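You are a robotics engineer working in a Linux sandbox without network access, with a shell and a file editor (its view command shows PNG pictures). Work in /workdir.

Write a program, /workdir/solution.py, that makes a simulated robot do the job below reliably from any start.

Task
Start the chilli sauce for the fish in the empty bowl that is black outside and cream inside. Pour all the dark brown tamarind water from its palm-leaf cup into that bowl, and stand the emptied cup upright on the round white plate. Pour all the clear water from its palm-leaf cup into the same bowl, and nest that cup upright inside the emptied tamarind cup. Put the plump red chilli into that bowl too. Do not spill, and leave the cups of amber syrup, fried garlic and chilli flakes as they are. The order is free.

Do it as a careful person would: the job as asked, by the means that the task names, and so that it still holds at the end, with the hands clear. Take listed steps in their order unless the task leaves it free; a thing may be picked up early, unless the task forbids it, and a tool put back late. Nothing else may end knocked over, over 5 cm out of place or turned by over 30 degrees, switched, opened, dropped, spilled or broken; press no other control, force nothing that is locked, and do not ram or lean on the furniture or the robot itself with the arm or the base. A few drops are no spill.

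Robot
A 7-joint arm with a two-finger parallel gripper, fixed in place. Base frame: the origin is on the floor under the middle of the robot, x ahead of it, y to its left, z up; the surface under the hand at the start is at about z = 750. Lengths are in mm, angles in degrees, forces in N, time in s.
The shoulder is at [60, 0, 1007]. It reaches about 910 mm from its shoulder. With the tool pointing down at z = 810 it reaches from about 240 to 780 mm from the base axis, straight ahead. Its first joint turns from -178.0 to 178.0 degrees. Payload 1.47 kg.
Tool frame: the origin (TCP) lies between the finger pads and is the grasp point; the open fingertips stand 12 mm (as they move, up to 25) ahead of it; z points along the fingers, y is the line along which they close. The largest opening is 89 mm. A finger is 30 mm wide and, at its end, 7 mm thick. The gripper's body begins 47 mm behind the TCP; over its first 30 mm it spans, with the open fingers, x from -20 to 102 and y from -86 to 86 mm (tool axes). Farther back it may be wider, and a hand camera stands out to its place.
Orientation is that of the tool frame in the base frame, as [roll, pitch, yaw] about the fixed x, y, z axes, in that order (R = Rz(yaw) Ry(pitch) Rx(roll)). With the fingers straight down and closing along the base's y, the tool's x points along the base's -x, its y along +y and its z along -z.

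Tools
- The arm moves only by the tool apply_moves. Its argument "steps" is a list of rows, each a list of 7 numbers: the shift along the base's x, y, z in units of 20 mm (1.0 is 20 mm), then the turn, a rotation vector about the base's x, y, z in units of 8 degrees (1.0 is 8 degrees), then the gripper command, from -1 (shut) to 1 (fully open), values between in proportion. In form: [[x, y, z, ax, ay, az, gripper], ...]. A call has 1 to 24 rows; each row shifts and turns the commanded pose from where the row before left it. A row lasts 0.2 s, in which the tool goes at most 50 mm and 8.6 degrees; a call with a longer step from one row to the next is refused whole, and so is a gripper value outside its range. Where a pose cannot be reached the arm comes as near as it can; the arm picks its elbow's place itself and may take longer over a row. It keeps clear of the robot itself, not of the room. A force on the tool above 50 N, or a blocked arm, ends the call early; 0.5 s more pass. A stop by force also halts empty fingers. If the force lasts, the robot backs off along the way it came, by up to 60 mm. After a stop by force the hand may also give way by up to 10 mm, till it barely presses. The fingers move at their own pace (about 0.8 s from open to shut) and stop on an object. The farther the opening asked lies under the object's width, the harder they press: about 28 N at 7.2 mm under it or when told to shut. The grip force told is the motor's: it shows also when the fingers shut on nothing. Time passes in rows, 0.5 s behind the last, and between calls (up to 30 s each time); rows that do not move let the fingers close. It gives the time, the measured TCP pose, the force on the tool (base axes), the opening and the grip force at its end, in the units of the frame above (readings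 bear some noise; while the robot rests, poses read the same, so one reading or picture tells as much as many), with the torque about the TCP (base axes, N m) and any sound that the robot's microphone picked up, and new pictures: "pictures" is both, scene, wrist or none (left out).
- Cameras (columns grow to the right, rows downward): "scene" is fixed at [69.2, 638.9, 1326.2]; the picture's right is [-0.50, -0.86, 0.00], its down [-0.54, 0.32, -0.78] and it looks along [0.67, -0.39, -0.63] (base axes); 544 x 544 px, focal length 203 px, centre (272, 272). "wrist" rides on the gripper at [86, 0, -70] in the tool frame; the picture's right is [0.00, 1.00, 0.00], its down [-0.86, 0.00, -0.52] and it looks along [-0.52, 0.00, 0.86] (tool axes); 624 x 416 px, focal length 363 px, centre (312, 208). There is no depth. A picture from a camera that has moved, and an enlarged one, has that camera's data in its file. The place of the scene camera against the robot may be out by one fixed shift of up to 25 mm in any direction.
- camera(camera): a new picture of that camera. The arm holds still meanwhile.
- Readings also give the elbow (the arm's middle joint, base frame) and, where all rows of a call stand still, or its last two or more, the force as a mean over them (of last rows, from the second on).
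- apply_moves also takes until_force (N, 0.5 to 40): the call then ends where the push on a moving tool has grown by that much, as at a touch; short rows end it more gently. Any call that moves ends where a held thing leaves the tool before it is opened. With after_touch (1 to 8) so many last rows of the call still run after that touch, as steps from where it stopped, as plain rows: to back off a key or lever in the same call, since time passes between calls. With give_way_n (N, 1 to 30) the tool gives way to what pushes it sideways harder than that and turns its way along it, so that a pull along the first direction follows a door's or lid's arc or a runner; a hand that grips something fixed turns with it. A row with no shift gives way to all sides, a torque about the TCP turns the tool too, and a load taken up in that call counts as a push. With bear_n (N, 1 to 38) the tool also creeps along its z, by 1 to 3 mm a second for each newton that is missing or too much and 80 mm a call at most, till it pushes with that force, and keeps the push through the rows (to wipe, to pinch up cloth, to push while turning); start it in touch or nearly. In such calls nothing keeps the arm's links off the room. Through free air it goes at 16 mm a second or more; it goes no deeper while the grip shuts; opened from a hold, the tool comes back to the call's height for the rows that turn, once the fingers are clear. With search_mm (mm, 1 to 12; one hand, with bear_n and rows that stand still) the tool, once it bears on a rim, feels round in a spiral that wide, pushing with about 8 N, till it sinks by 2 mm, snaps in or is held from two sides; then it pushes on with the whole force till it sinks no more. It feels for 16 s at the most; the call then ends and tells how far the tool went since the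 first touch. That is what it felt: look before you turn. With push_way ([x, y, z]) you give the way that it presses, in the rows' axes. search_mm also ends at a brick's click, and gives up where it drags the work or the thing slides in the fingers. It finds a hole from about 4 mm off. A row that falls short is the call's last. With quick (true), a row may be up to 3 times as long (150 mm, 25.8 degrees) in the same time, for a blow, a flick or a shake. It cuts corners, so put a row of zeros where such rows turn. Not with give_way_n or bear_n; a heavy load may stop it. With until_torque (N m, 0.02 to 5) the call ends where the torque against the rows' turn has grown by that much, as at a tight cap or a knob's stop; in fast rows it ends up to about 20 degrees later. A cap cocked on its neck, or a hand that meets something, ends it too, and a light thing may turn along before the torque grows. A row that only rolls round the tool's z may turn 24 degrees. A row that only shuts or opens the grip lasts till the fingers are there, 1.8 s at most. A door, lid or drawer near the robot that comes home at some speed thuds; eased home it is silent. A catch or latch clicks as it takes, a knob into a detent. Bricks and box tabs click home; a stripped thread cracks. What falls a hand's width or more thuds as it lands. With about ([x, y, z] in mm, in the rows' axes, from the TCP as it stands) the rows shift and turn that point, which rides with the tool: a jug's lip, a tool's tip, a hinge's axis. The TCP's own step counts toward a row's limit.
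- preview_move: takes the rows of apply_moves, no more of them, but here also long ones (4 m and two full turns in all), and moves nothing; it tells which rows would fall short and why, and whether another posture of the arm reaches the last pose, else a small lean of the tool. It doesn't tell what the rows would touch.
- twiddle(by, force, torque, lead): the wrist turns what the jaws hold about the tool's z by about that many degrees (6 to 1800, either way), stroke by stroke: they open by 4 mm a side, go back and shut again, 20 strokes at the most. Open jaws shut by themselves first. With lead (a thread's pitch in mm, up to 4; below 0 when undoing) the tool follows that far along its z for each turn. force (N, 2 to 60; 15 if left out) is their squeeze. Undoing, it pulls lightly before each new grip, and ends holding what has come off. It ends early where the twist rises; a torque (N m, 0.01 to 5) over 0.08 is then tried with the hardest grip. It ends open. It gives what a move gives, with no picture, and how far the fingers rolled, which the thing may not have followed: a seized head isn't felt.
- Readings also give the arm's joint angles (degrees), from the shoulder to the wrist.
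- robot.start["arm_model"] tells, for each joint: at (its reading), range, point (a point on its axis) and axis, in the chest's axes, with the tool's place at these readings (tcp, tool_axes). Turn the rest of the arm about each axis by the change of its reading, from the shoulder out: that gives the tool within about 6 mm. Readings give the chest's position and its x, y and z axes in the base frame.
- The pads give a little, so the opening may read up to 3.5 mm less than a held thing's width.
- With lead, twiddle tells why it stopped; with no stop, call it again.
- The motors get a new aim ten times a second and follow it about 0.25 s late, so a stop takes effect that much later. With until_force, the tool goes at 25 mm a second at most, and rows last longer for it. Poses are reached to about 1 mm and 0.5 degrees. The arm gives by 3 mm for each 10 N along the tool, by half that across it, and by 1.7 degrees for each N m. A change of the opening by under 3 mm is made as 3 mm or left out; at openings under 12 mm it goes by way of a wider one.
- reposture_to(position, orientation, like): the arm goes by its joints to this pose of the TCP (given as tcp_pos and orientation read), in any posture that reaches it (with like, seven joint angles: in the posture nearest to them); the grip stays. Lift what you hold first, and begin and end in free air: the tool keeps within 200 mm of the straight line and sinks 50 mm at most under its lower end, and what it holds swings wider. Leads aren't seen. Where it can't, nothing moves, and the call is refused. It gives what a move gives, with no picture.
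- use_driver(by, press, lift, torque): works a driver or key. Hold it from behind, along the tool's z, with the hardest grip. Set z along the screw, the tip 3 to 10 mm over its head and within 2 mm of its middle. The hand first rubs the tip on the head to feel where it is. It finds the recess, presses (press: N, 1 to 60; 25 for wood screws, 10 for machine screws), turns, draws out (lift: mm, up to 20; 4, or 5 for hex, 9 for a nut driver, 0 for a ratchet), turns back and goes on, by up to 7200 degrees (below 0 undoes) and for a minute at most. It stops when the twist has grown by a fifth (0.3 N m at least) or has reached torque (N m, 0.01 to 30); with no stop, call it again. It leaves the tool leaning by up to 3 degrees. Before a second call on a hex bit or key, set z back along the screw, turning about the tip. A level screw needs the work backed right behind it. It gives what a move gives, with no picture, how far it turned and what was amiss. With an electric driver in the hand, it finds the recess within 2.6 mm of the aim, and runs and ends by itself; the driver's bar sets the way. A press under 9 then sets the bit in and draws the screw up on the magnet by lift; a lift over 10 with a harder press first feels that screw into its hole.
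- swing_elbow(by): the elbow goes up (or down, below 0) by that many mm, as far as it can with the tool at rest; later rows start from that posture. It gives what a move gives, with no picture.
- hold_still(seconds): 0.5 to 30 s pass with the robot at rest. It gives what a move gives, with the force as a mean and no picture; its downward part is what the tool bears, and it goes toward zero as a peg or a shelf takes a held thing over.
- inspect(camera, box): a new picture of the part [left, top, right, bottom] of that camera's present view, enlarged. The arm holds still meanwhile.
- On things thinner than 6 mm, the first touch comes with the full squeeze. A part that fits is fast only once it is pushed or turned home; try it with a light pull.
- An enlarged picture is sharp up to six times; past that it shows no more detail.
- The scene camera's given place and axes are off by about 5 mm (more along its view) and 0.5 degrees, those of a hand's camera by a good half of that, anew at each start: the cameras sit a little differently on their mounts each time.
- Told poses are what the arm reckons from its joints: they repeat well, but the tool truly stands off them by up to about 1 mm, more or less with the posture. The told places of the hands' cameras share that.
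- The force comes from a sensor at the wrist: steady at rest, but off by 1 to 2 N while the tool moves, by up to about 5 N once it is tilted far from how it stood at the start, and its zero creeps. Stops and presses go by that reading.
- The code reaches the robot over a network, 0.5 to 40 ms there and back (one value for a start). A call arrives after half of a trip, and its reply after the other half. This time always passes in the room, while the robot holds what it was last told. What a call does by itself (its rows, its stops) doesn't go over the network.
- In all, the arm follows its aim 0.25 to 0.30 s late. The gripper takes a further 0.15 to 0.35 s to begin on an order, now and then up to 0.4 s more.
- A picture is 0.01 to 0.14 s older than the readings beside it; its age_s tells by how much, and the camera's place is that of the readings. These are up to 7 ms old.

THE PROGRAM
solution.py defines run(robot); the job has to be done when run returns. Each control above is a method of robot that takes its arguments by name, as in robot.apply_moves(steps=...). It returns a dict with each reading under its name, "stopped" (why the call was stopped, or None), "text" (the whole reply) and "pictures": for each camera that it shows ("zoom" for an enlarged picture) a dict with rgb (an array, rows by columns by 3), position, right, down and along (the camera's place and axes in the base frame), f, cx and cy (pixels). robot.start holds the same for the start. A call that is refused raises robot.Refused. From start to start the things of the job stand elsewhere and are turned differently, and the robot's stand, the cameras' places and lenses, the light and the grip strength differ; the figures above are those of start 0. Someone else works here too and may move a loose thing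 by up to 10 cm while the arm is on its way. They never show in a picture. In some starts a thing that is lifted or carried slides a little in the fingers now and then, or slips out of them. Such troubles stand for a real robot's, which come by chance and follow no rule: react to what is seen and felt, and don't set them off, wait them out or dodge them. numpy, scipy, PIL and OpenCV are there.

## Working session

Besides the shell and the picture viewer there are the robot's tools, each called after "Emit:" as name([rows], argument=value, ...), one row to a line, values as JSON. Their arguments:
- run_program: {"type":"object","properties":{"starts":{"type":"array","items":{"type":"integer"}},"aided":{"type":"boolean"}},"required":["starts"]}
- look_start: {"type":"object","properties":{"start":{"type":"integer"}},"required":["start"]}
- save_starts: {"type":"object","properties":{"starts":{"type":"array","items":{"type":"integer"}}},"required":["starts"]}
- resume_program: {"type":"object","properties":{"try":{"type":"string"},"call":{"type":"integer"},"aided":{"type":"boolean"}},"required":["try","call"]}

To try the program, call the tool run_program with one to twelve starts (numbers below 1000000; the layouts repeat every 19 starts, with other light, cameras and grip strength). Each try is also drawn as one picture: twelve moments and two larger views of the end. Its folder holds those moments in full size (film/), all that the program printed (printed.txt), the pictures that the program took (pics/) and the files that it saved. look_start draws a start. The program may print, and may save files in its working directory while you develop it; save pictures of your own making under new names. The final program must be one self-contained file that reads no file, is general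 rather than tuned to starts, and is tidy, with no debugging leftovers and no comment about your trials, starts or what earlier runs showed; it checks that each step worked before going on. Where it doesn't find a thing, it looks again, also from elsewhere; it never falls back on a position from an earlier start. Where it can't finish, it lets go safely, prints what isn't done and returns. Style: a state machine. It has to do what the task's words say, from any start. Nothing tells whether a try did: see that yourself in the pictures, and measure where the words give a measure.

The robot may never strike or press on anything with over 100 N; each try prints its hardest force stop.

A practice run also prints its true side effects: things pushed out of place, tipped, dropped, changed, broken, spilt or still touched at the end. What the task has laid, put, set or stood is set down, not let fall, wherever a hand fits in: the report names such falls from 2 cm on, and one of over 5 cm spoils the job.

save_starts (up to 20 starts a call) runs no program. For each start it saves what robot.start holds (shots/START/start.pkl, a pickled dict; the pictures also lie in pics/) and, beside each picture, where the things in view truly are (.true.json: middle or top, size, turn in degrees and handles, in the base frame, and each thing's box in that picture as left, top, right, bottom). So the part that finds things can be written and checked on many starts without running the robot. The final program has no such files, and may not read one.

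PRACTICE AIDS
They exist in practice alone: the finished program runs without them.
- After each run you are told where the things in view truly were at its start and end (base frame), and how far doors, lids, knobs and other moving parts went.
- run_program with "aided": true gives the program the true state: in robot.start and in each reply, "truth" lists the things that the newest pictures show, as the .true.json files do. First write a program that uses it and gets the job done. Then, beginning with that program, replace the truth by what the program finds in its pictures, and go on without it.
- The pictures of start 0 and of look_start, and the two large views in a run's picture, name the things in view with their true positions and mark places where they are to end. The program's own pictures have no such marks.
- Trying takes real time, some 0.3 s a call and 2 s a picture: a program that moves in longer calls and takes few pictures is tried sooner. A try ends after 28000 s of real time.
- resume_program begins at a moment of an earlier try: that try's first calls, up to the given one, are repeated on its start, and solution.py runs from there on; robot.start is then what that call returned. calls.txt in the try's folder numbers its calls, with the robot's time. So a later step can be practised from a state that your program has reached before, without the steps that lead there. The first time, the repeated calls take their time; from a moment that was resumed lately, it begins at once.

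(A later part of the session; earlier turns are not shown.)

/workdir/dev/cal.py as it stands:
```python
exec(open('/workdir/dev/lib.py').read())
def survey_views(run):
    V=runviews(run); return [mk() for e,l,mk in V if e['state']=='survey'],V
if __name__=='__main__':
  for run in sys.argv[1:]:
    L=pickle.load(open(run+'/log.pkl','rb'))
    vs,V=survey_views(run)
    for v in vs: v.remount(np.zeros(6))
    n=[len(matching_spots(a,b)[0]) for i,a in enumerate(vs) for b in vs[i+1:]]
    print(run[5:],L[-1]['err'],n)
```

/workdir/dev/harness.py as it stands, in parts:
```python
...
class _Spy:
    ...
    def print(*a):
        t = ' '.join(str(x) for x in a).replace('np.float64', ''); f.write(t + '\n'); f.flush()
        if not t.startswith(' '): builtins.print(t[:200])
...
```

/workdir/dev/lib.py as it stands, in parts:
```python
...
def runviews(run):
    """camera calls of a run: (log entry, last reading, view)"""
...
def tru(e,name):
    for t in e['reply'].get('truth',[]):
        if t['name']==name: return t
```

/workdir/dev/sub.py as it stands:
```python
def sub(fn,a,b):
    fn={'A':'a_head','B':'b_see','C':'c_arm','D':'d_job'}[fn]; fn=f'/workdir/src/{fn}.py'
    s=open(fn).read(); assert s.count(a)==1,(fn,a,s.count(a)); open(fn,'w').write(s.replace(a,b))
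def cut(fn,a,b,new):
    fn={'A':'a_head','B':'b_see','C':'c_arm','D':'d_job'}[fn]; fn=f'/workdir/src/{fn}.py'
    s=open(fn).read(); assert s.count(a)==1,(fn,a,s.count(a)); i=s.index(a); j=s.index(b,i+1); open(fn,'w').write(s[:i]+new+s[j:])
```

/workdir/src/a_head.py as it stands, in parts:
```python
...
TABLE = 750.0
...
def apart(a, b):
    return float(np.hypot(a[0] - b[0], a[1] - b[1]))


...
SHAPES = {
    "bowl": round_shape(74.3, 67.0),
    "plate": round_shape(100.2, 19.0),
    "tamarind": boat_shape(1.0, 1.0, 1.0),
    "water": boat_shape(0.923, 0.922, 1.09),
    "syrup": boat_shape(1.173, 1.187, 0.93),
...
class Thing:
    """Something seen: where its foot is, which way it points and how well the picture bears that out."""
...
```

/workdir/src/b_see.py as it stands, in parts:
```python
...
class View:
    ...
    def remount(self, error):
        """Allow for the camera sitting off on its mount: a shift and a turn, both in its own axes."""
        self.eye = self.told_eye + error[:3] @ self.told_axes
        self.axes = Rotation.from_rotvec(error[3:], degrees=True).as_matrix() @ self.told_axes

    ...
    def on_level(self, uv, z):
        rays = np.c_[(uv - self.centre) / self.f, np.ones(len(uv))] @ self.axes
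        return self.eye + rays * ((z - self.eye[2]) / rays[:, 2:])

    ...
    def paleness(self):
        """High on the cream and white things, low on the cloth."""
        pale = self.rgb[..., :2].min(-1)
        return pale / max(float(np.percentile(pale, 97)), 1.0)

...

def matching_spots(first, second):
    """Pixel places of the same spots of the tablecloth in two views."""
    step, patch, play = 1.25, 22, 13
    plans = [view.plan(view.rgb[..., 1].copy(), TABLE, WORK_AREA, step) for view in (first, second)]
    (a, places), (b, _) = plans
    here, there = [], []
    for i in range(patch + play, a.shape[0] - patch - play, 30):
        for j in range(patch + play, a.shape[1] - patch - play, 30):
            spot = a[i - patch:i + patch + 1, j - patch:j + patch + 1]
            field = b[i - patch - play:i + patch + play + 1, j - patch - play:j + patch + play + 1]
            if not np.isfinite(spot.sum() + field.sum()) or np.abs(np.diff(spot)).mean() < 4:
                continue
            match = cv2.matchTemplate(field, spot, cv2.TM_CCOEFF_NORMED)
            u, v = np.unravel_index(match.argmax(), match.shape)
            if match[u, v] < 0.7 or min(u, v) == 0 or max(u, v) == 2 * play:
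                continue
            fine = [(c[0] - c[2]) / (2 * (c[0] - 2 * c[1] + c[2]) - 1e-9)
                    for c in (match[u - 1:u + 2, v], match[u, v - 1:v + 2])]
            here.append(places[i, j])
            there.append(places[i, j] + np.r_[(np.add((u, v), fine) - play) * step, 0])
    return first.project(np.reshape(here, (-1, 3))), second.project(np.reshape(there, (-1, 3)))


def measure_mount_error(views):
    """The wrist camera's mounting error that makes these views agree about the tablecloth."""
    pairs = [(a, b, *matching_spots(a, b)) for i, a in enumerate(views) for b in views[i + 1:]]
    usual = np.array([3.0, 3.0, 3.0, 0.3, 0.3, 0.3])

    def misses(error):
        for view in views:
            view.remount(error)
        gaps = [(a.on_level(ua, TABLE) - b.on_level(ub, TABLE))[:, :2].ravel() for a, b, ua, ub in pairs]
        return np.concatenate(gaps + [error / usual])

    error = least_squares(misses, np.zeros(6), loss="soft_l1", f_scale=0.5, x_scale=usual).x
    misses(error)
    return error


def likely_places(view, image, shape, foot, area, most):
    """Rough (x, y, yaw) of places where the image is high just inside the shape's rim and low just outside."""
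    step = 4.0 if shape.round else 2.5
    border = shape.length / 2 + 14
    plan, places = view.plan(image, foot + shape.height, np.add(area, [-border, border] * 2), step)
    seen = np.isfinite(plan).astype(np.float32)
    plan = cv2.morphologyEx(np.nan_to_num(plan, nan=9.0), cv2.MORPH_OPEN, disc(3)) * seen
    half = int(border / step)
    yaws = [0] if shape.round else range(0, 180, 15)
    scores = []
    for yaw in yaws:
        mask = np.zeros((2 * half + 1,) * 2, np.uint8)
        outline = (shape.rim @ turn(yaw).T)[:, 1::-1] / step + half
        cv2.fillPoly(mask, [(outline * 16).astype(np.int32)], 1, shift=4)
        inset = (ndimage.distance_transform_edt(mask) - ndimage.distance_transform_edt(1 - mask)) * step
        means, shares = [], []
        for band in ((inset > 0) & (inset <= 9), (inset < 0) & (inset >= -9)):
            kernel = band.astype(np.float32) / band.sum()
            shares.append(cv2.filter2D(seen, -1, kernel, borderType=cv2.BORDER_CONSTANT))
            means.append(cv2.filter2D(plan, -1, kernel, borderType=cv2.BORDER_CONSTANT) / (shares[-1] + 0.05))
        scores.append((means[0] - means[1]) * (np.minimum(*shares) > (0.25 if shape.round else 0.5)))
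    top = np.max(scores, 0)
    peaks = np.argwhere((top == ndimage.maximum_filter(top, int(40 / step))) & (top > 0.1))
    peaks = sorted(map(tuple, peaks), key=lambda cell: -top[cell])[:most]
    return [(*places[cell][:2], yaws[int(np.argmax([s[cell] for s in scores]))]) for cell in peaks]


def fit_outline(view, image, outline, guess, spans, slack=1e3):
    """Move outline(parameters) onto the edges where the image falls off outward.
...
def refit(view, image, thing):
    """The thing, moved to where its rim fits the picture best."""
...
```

```bash
cd /workdir && cat > dev/chk.py <<'EOF'
exec(open('/workdir/dev/lib.py').read())
run=sys.argv[1]; K={'side plate':'plate','cereal bowl':'bowl'}
for e,l,mk in runviews(run):
    if e['n']>int(sys.argv[2]): break
    v=mk(); o=[]
    for nm,k in K.items():
        t=tru(e,nm)
        if not t: continue
        c=np.array([*t['centre'][:2],TABLE]); f=refit(v,v.paleness(),Thing(k,c))
        if f.seen<0.4: continue
        sh=SHAPES[k]
        p,s,_=fit_outline(v,v.paleness(),lambda p: sh.rim*(p[2]/100,p[2]/100,1)+(p[0],p[1],TABLE),(*c[:2],100),(9.,5.,3.5))
        o.append('%s %.2f d%s scale %.1f %.2f'%(k,f.support,(f.at-c)[:2].round(1),p[2],s))
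    if o: print(e['n'],round(v.eye[2]),v.f,*o)
EOF
python3 dev/chk.py runs/036_start222 77;  python3 dev/chk.py runs/025_start203 10
```

```text
1 1256 362.9 plate 0.97 d[ 9.1 -6.9] scale 100.6 1.00 bowl 0.94 d[  9.6 -10.5] scale 101.1 1.00
4 1269 362.9 plate 0.99 d[-6.9  6.6] scale 100.9 1.00 bowl 0.99 d[-6.3  5.4] scale 99.8 0.99
6 1269 362.9 plate 0.95 d[-6.3  5.5] scale 100.1 0.95 bowl 0.99 d[-6.3  4.6] scale 99.7 0.99
8 1269 362.9 bowl 1.00 d[-6.6  7.7] scale 100.0 1.00
33 954 362.9 bowl 0.78 d[-6.3  3.3] scale 102.7 0.93
35 927 362.9 bowl 0.71 d[-6.5  3.5] scale 103.6 0.98
41 1008 362.9 plate 0.94 d[-9.2  4.7] scale 102.6 1.00 bowl 0.94 d[-6.9  3.1] scale 101.2 0.99
56 946 362.9 bowl 0.68 d[-2.2 -6.4] scale 102.6 0.75
58 1020 362.9 bowl 0.79 d[-2.2 -6.8] scale 101.2 0.84
60 946 362.9 bowl 0.66 d[-2.7 -5.9] scale 102.6 0.75
62 932 362.9 bowl 0.64 d[-2.4 -7.2] scale 103.1 0.67
67 932 362.9 bowl 0.64 d[-2.4 -7. ] scale 103.0 0.68
70 914 362.9 plate 0.54 d[ 0.  -6.9] scale 102.9 0.74
72 1021 362.9 plate 0.73 d[ 3.5 -7.8] scale 101.4 0.87
74 1134 362.9 plate 0.90 d[ 3.  -9.5] scale 101.1 1.00 bowl 0.00 d[0. 0.] scale 100.0 0.00
76 1020 362.9 plate 0.83 d[ 3.1 -9.1] scale 101.3 0.92 bowl 0.00 d[0. 0.] scale 100.0 0.00
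1 1266 362.9 plate 1.00 d[0.8 0.2] scale 100.3 1.00 bowl 0.99 d[ 1.5 -0.2] scale 99.2 0.99
4 1275 362.9 plate 1.00 d[ 0.3 -0.2] scale 100.0 1.00 bowl 0.98 d[ 0.5 -0.9] scale 99.3 0.98
6 1276 362.9 plate 1.00 d[ 0.4 -1.4] scale 99.8 1.00 bowl 0.99 d[ 0.6 -1.9] scale 99.3 0.99
8 1275 362.9 bowl 0.99 d[0.6 0.4] scale 99.3 0.99
```

```bash
cd /workdir && python3 - <<'EOF'
exec(open('dev/sub.py').read())
sub('B','''def matching_spots(first, second):
    """Pixel places of the same spots of the tablecloth in two views."""
    step, patch, play = 1.25, 22, 13
''','''def matching_spots(first, second, reach):
    """Pixel places of the same spots of the tablecloth in two views, which disagree by less than reach."""
    step, patch = 1.25, 22
    play = int(reach / step)
''')
cut('B','def measure_mount_error(views):','def likely_places(','''def measure_mount_error(views):
    """The wrist camera's mounting error that makes these views agree about the tablecloth."""
    usual = np.array([3.0, 3.0, 3.0, 0.3, 0.3, 0.3])

    def misses(error, pairs):
        for view in views:
            view.remount(error)
        gaps = [(a.on_level(ua, TABLE) - b.on_level(ub, TABLE))[:, :2].ravel() for a, b, ua, ub in pairs]
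        return np.concatenate(gaps + [error / usual])

    error = np.zeros(6)
    for reach in (36.0, 16.0, 8.0):
        pairs = [(a, b, *matching_spots(a, b, reach)) for i, a in enumerate(views) for b in views[i + 1:]]
        error = least_squares(misses, error, loss="soft_l1", f_scale=0.5, x_scale=usual, args=(pairs,)).x
        misses(error, pairs)
    return error


''')
EOF
cat > dev/cal2.py <<'EOF'
__name__='x'; exec(open('/workdir/dev/cal.py').read())
import multiprocessing as mp
def job(run):
    rng=np.random.default_rng(abs(hash(run[-3:]))%1000); out=[]
    for k in range(3):
        vs,V=survey_views(run); add=np.r_[rng.normal(0,4,3),rng.normal(0,0.4,3)]*(k>0)
        for v in vs:
            v.remount(add); v.told_eye,v.told_axes=v.eye,v.axes; v.remount(np.zeros(6))
        t=time.process_time(); err=measure_mount_error(vs); t=time.process_time()-t
        d=[]
        for v,(e,l,mk) in zip(vs,V):
            for nm,kk in (('side plate','plate'),('cereal bowl','bowl')):
                T=tru(e,nm)
                if not T: continue
                c=np.array([*T['centre'][:2],TABLE]); f=refit(v,v.paleness(),Thing(kk,c))
                if f.seen>0.8: d.append(apart(f.at,c))
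        out.append((max(d),t,*err))
    return out
with mp.get_context('fork').Pool(4) as p:
    import __main__; __main__.job=job; job.__module__='__main__'
    R=np.array([job(r) for r in sys.argv[1:]])
print('max d',R[:,:,0].max(0),'mean',R[:,:,0].mean(0),'time',R[:,:,1].mean())
for r,x in zip(sys.argv[1:],R):
    if x[:,0].max()>3 or '222' in r: print(r,x[:,0],x[0,2:])
EOF
nproc; timeout 560 python3 dev/cal2.py runs/036_* runs/025_* runs/012_*
```

```text
2Traceback (most recent call last):
  File "/workdir/dev/cal2.py", line 21, in <module>
    R=np.array([job(r) for r in sys.argv[1:]])
                ~~~^^^
  File "/workdir/dev/cal2.py", line 17, in job
    out.append((max(d),t,*err))
                ~~~^^^
ValueError: max() iterable argument is empty
```

```bash
cd /workdir && cat dev/cal2.py && wc -l src/*.py && cat mk.sh && grep -n "def measure_mount_error" -A75 src/*.py | head -200
```

```text
__name__='x'; exec(open('/workdir/dev/cal.py').read())
import multiprocessing as mp
def job(run):
    rng=np.random.default_rng(abs(hash(run[-3:]))%1000); out=[]
    for k in range(3):
        vs,V=survey_views(run); add=np.r_[rng.normal(0,4,3),rng.normal(0,0.4,3)]*(k>0)
        for v in vs:
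            v.remount(add); v.told_eye,v.told_axes=v.eye,v.axes; v.remount(np.zeros(6))
        t=time.process_time(); err=measure_mount_error(vs); t=time.process_time()-t
        d=[]
        for v,(e,l,mk) in zip(vs,V):
            for nm,kk in (('side plate','plate'),('cereal bowl','bowl')):
                T=tru(e,nm)
                if not T: continue
                c=np.array([*T['centre'][:2],TABLE]); f=refit(v,v.paleness(),Thing(kk,c))
                if f.seen>0.8: d.append(apart(f.at,c))
        out.append((max(d),t,*err))
    return out
with mp.get_context('fork').Pool(4) as p:
    import __main__; __main__.job=job; job.__module__='__main__'
    R=np.array([job(r) for r in sys.argv[1:]])
print('max d',R[:,:,0].max(0),'mean',R[:,:,0].mean(0),'time',R[:,:,1].mean())
for r,x in zip(sys.argv[1:],R):
    if x[:,0].max()>3 or '222' in r: print(r,x[:,0],x[0,2:])
  114 src/a_head.py
  375 src/b_see.py
  268 src/c_arm.py
  529 src/d_job.py
 1286 total
cd /workdir
cat src/a_head.py src/b_see.py src/c_arm.py src/d_job.py > solution.py
[ "$1" = final ] || cat dev/harness.py >> solution.py
python3 -m py_compile solution.py
src/b_see.py:107:def measure_mount_error(views):
src/b_see.py-108-    """The wrist camera's mounting error that makes these views agree about the tablecloth."""
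src/b_see.py-109-    usual = np.array([3.0, 3.0, 3.0, 0.3, 0.3, 0.3])
src/b_see.py-110-
src/b_see.py-111-    def misses(error, pairs):
src/b_see.py-112-        for view in views:
src/b_see.py-113-            view.remount(error)
src/b_see.py-114-        gaps = [(a.on_level(ua, TABLE) - b.on_level(ub, TABLE))[:, :2].ravel() for a, b, ua, ub in pairs]
src/b_see.py-115-        return np.concatenate(gaps + [error / usual])
src/b_see.py-116-
src/b_see.py-117-    error = np.zeros(6)
src/b_see.py-118-    for reach in (36.0, 16.0, 8.0):
src/b_see.py-119-        pairs = [(a, b, *matching_spots(a, b, reach)) for i, a in enumerate(views) for b in views[i + 1:]]
src/b_see.py-120-        error = least_squares(misses, error, loss="soft_l1", f_scale=0.5, x_scale=usual, args=(pairs,)).x
src/b_see.py-121-        misses(error, pairs)
src/b_see.py-122-    return error
src/b_see.py-123-
src/b_see.py-124-
src/b_see.py-125-def likely_places(view, image, shape, foot, area, most):
src/b_see.py-126-    """Rough (x, y, yaw) of places where the image is high just inside the shape's rim and low just outside."""
src/b_see.py-127-    step = 4.0 if shape.round else 2.5
src/b_see.py-128-    border = shape.length / 2 + 14
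src/b_see.py-129-    plan, places = view.plan(image, foot + shape.height, np.add(area, [-border, border] * 2), step)
src/b_see.py-130-    seen = np.isfinite(plan).astype(np.float32)
src/b_see.py-131-    plan = cv2.morphologyEx(np.nan_to_num(plan, nan=9.0), cv2.MORPH_OPEN, disc(3)) * seen
src/b_see.py-132-    half = int(border / step)
src/b_see.py-133-    yaws = [0] if shape.round else range(0, 180, 15)
src/b_see.py-134-    scores = []
src/b_see.py-135-    for yaw in yaws:
src/b_see.py-136-        mask = np.zeros((2 * half + 1,) * 2, np.uint8)
src/b_see.py-137-        outline = (shape.rim @ turn(yaw).T)[:, 1::-1] / step + half
src/b_see.py-138-        cv2.fillPoly(mask, [(outline * 16).astype(np.int32)], 1, shift=4)
src/b_see.py-139-        inset = (ndimage.distance_transform_edt(mask) - ndimage.distance_transform_edt(1 - mask)) * step
src/b_see.py-140-        means, shares = [], []
src/b_see.py-141-        for band in ((inset > 0) & (inset <= 9), (inset < 0) & (inset >= -9)):
src/b_see.py-142-            kernel = band.astype(np.float32) / band.sum()
src/b_see.py-143-            shares.append(cv2.filter2D(seen, -1, kernel, borderType=cv2.BORDER_CONSTANT))
src/b_see.py-144-            means.append(cv2.filter2D(plan, -1, kernel, borderType=cv2.BORDER_CONSTANT) / (shares[-1] + 0.05))
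src/b_see.py-145-        scores.append((means[0] - means[1]) * (np.minimum(*shares) > (0.25 if shape.round else 0.5)))
src/b_see.py-146-    top = np.max(scores, 0)
src/b_see.py-147-    peaks = np.argwhere((top == ndimage.maximum_filter(top, int(40 / step))) & (top > 0.1))
src/b_see.py-148-    peaks = sorted(map(tuple, peaks), key=lambda cell: -top[cell])[:most]
src/b_see.py-149-    return [(*places[cell][:2], yaws[int(np.argmax([s[cell] for s in scores]))]) for cell in peaks]
src/b_see.py-150-
src/b_see.py-151-
src/b_see.py-152-def fit_outline(view, image, outline, guess, spans, slack=1e3):
src/b_see.py-153-    """Move outline(parameters) onto the edges where the image falls off outward.
src/b_see.py-154-
src/b_see.py-155-    Returns the parameters, the share of the visible outline that lies on an edge, and the visible share.
src/b_see.py-156-    """
src/b_see.py-157-    guess = fitted = np.array(guess, float)
src/b_see.py-158-    for span in spans:
src/b_see.py-159-        points = outline(fitted)
src/b_see.py-160-        uv = view.project(points)
src/b_see.py-161-        scale = (view.f / view.depth(points))[:, None]
src/b_see.py-162-        along = np.roll(uv, -1, 0) - np.roll(uv, 1, 0)
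src/b_see.py-163-        along /= np.linalg.norm(along, axis=1, keepdims=True) + 1e-9
src/b_see.py-164-        out = along[:, ::-1] * (-1, 1)
src/b_see.py-165-        pitch, side = 0.25, int(np.clip(span, 2.0, 4.0) / 0.25)
src/b_see.py-166-        offsets = np.arange(-int(span / pitch) - side, int(span / pitch) + side + 1) * pitch
src/b_see.py-167-        line = uv[:, None] + (out * scale)[:, None] * offsets[:, None]
src/b_see.py-168-        profile = np.mean([view.pixels(image, line + (along * scale * s)[:, None]) for s in (-1.2, 0, 1.2)], 0)
src/b_see.py-169-        visible = np.isfinite(profile).all(1)
src/b_see.py-170-        taper = np.linspace(0.3, 1.0, side)
src/b_see.py-171-        kernel = np.r_[taper, 0, -taper[::-1]] / taper.sum()
src/b_see.py-172-        fall = ndimage.correlate1d(np.nan_to_num(profile), kernel, axis=1)[:, side:-side]
src/b_see.py-173-        offsets = offsets[side:-side]
src/b_see.py-174-        pick = np.argmax(fall * np.exp(-0.5 * (offsets / span) ** 2), 1)
src/b_see.py-175-        edge = visible & (fall[np.arange(len(pick)), pick] > 0.07) & (np.abs(offsets[pick]) < span - pitch)
src/b_see.py-176-        if edge.sum() < 10:
src/b_see.py-177-            return fitted, 0.0, float(visible.mean())
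src/b_see.py-178-        target = uv + out * scale * offsets[pick][:, None]
src/b_see.py-179-
src/b_see.py-180-        def misses(parameters):
src/b_see.py-181-            off = ((view.project(outline(parameters)) - target) * out / scale).sum(1)
src/b_see.py-182-            return np.r_[off[edge], (parameters - guess) / slack]
```

```bash
cd /workdir && cat src/a_head.py && sed -n 1,125p src/b_see.py && cat dev/cal.py dev/lib.py
```

```text
"""Start the chilli sauce: chilli, tamarind water and clear water go into the bowl, the cups onto the plate.

Lengths are in mm, angles in degrees, places in the base frame. The job is the state machine `Job`.
"""
from collections import Counter
from dataclasses import dataclass, replace

import cv2
import numpy as np
from scipy import ndimage
from scipy.optimize import least_squares
from scipy.spatial.transform import Rotation

TABLE = 750.0
WORK_AREA = (150.0, 790.0, -480.0, 780.0)       # x from, x to, y from, y to

CAMERA = np.array([86.0, 0.0, -70.0])           # the wrist camera in the tool frame
CAMERA_LEAN = 31.0
OPEN = 89.0
DOWN = np.diag([-1.0, 1.0, -1.0])               # fingers down, camera behind the heading
UP = np.array([0.0, 0.0, 1.0])


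# ---------------------------------------------------------------- geometry

def wrap(angle):
    return (angle + 180.0) % 360.0 - 180.0


def turn(yaw, pitch=0.0, roll=0.0):
    return Rotation.from_euler("ZXY", [yaw, roll, pitch], degrees=True).as_matrix()


def heading(yaw):
    return np.array([np.cos(np.radians(yaw)), np.sin(np.radians(yaw)), 0.0])


def apart(a, b):
    return float(np.hypot(a[0] - b[0], a[1] - b[1]))


def tip_length(opening):
    """How far the fingertips stand ahead of the TCP."""
    return float(np.interp(opening, [15, 45, 59, 75, OPEN], [25.1, 23.4, 21.0, 17.0, 12.3]))


# ---------------------------------------------------------------- the things

@dataclass(frozen=True, eq=False)
class Shape:
    """A vessel, known by its rim: points round it, counter-clockwise, from the middle of its foot."""
    rim: np.ndarray
    round: bool

    @property
    def length(self):
        return float(np.ptp(self.rim[:, 0]))

    @property
    def width(self):
        return float(np.ptp(self.rim[:, 1]))

    @property
    def height(self):
        return float(self.rim[:, 2].mean())


def round_shape(radius, height):
    return Shape(np.array([heading(a) * radius + UP * height for a in range(0, 360, 4)]), True)


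def boat_shape(*scale):
    """A palm-leaf cup: a boat with its low end toward +x and its high end toward -x."""
    side = np.array([(51, 0, 33.8), (49.2, 8.1, 33.8), (44.9, 16, 33.3), (39, 24, 31.8), (29.2, 31.1, 30.7),
                     (15.2, 35, 30.7), (0, 35.6, 30.6), (-15, 34.5, 30.3), (-29, 31, 32), (-39.5, 24.3, 36.6),
                     (-45.5, 16.1, 41.5), (-48.9, 8, 43.7), (-50.2, 0, 44.1)])
    loop = np.vstack([side, side[-2::-1] * (1, -1, 1)])
    steps = np.arange(0, len(loop) - 1, 1 / 3)
    return Shape(np.stack([np.interp(steps, range(len(loop)), c) for c in loop.T], 1) * scale, False)


SHAPES = {
    "bowl": round_shape(74.3, 67.0),
    "plate": round_shape(100.2, 19.0),
    "tamarind": boat_shape(1.0, 1.0, 1.0),
    "water": boat_shape(0.923, 0.922, 1.09),
    "syrup": boat_shape(1.173, 1.187, 0.93),
    "garlic": boat_shape(0.923, 0.922, 0.93),
}

GRIP_WIDTH = {"tamarind": 64.0, "water": 59.0, "chilli": 19.0}
GRIP_HEIGHT = {"tamarind": 29.0, "water": 30.0, "chilli": 27.5}     # of the TCP over the thing's foot
NEST_GRIP_HEIGHT = 46.0                         # keeps the fingertips above the lower cup's rim
PLATE_FLOOR = TABLE + 6.5
NEST_FLOOR = PLATE_FLOOR + 5.2
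OBSTACLES = {                                   # radius and top of a cylinder round the thing
    "bowl": (76.0, 819.0), "plate": (100.0, 771.0), "bottle": (50.0, 1050.0),
    "tamarind": (46.0, 795.0), "water": (43.0, 799.0), "syrup": (54.0, 792.0), "garlic": (43.0, 792.0),
}


@dataclass
class Thing:
    """Something seen: where its foot is, which way it points and how well the picture bears that out."""
    kind: str
    at: np.ndarray
    yaw: float = 0.0
    support: float = 1.0
    seen: float = 1.0

    def points(self, local):
        return local @ turn(self.yaw).T + self.at


# ---------------------------------------------------------------- seeing

class View:
    """A picture with its camera, and the parts of it that the hand hides."""

    def __init__(self, picture, mount_error):
        self.rgb = cv2.GaussianBlur(picture["rgb"].astype(np.float32), (0, 0), 0.7)
        self.told_eye = np.array(picture["position"], float)
        self.told_axes = np.array([picture[k] for k in ("right", "down", "along")], float)
        self.f = picture["f"]
        self.centre = np.array([picture["cx"], picture["cy"]]) - 0.5
        self.hidden = np.zeros(self.rgb.shape[:2], np.uint8)
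        self.remount(mount_error)

    def remount(self, error):
        """Allow for the camera sitting off on its mount: a shift and a turn, both in its own axes."""
        self.eye = self.told_eye + error[:3] @ self.told_axes
        self.axes = Rotation.from_rotvec(error[3:], degrees=True).as_matrix() @ self.told_axes

    def depth(self, points):
        return np.maximum((points - self.eye) @ self.axes[2], 1.0)

    def project(self, points):
        return (points - self.eye) @ self.axes[:2].T * (self.f / self.depth(points))[..., None] + self.centre

    def on_level(self, uv, z):
        rays = np.c_[(uv - self.centre) / self.f, np.ones(len(uv))] @ self.axes
        return self.eye + rays * ((z - self.eye[2]) / rays[:, 2:])

    def silhouette(self, points):
        hull = cv2.convexHull(self.project(points).round().astype(np.int32))
        return cv2.fillConvexPoly(np.zeros_like(self.hidden), hull, 1)

    def hide(self, points, margin=3):
        self.hidden |= cv2.dilate(self.silhouette(points), disc(2 * margin))

    def pixels(self, image, uv):
        """The image at these pixel places; NaN where they are hidden or outside the picture."""
        uv = np.ascontiguousarray(uv, np.float32)
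        grid = uv.reshape(len(uv), -1, 2)
        values = cv2.remap(image, grid, None, cv2.INTER_LINEAR)
        unseen = cv2.remap(self.hidden, grid, None, cv2.INTER_NEAREST, borderValue=1)
        values[unseen > 0] = np.nan
        return values.reshape(uv.shape[:-1] + image.shape[2:])

    def colours(self, points):
        values = self.pixels(self.rgb, self.project(points))
        return values[np.isfinite(values[..., 0])]

    def plan(self, image, z, area, step):
        """The image as seen from straight above in the plane at height z, and the place of each cell."""
        x, y = np.meshgrid(np.arange(area[0], area[1], step), np.arange(area[2], area[3], step), indexing="ij")
        places = np.stack([x, y, np.full_like(x, z)], -1)
        return self.pixels(image, self.project(places)), places

    def paleness(self):
        """High on the cream and white things, low on the cloth."""
        pale = self.rgb[..., :2].min(-1)
        return pale / max(float(np.percentile(pale, 97)), 1.0)

    def yellowness(self):
        """High on palm leaf, low on white china and on the cloth."""
        smooth = cv2.GaussianBlur(self.rgb, (0, 0), 0.8)
        return 4.0 * (smooth[..., :2].min(-1) - smooth[..., 2]) / (smooth.max(-1) + 40)

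    def contrast(self, foot):
        """The image in which a vessel with its foot at this height stands out."""
        return self.paleness() if foot == TABLE else self.yellowness()

    def redness(self):
        return np.log((self.rgb[..., 0] + 12) / (self.rgb[..., 1] + 12))


def around(place, reach):
    return place[0] - reach, place[0] + reach, place[1] - reach, place[1] + reach


def disc(size):
    size = 2 * int(size / 2) + 1
    return cv2.getStructuringElement(cv2.MORPH_ELLIPSE, (size, size))


def matching_spots(first, second, reach):
    """Pixel places of the same spots of the tablecloth in two views, which disagree by less than reach."""
    step, patch = 1.25, 22
    play = int(reach / step)
    plans = [view.plan(view.rgb[..., 1].copy(), TABLE, WORK_AREA, step) for view in (first, second)]
    (a, places), (b, _) = plans
    here, there = [], []
    for i in range(patch + play, a.shape[0] - patch - play, 30):
        for j in range(patch + play, a.shape[1] - patch - play, 30):
            spot = a[i - patch:i + patch + 1, j - patch:j + patch + 1]
            field = b[i - patch - play:i + patch + play + 1, j - patch - play:j + patch + play + 1]
            if not np.isfinite(spot.sum() + field.sum()) or np.abs(np.diff(spot)).mean() < 4:
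                continue
            match = cv2.matchTemplate(field, spot, cv2.TM_CCOEFF_NORMED)
            u, v = np.unravel_index(match.argmax(), match.shape)
            if match[u, v] < 0.7 or min(u, v) == 0 or max(u, v) == 2 * play:
                continue
            fine = [(c[0] - c[2]) / (2 * (c[0] - 2 * c[1] + c[2]) - 1e-9)
                    for c in (match[u - 1:u + 2, v], match[u, v - 1:v + 2])]
            here.append(places[i, j])
            there.append(places[i, j] + np.r_[(np.add((u, v), fine) - play) * step, 0])
    return first.project(np.reshape(here, (-1, 3))), second.project(np.reshape(there, (-1, 3)))


def measure_mount_error(views):
    """The wrist camera's mounting error that makes these views agree about the tablecloth."""
    usual = np.array([3.0, 3.0, 3.0, 0.3, 0.3, 0.3])

    def misses(error, pairs):
        for view in views:
            view.remount(error)
        gaps = [(a.on_level(ua, TABLE) - b.on_level(ub, TABLE))[:, :2].ravel() for a, b, ua, ub in pairs]
        return np.concatenate(gaps + [error / usual])

    error = np.zeros(6)
    for reach in (36.0, 16.0, 8.0):
        pairs = [(a, b, *matching_spots(a, b, reach)) for i, a in enumerate(views) for b in views[i + 1:]]
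        error = least_squares(misses, error, loss="soft_l1", f_scale=0.5, x_scale=usual, args=(pairs,)).x
        misses(error, pairs)
    return error


def likely_places(view, image, shape, foot, area, most):
exec(open('/workdir/dev/lib.py').read())
def survey_views(run):
    V=runviews(run); return [mk() for e,l,mk in V if e['state']=='survey'],V
if __name__=='__main__':
  for run in sys.argv[1:]:
    L=pickle.load(open(run+'/log.pkl','rb'))
    vs,V=survey_views(run)
    for v in vs: v.remount(np.zeros(6))
    n=[len(matching_spots(a,b)[0]) for i,a in enumerate(vs) for b in vs[i+1:]]
    print(run[5:],L[-1]['err'],n)
import sys,json,pickle,glob,time
for f in ('a_head','b_see','c_arm'): exec(open(f'/workdir/src/{f}.py').read())
np.set_printoptions(suppress=True, precision=2, linewidth=170)
def loadpic(base):
    d=json.load(open(base+'.json')); d['rgb']=np.ascontiguousarray(cv2.imread(base+'.png')[:,:,::-1]); return d
def toolpose(pic):
    r,d,a=[np.array(pic[k]) for k in ('right','down','along')]
    s,c=0.5185,0.855
    R=np.stack([-c*d-s*a,r,-s*d+c*a],1); return np.array(pic['position'])-R@CAMERA,R
def runviews(run):
    """camera calls of a run: (log entry, last reading, view)"""
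    L=pickle.load(open(run+'/log.pkl','rb'))
    fs=sorted(glob.glob(run+'/pics/*_wrist.png'))[1:]
    out=[]; last=dict(tcp_pos=[0,0,3000.],orientation=[0,0,0],width=88); k=0
    for e in L:
        if 'tcp_pos' in e['reply']: last=e['reply']
        if e['name']=='camera':
            def mkv(f=fs[k],last=last,e=e):
                pic=loadpic(f[:-4]); v=View(pic,L[-1]['err'])
                tcp=np.array(last['tcp_pos']); R=Rotation.from_euler('xyz',last['orientation'],degrees=True).as_matrix()
                if tcp[2]==3000: tcp,R=toolpose(pic)
                for s in (1,-1): v.hide(finger_points(last['width'],s)@R.T+tcp)
                v.tool=(tcp,R); v.file=f
                return v
            out.append((e,last,mkv)); k+=1
    return out
def tru(e,name):
    for t in e['reply'].get('truth',[]):
        if t['name']==name: return t
```

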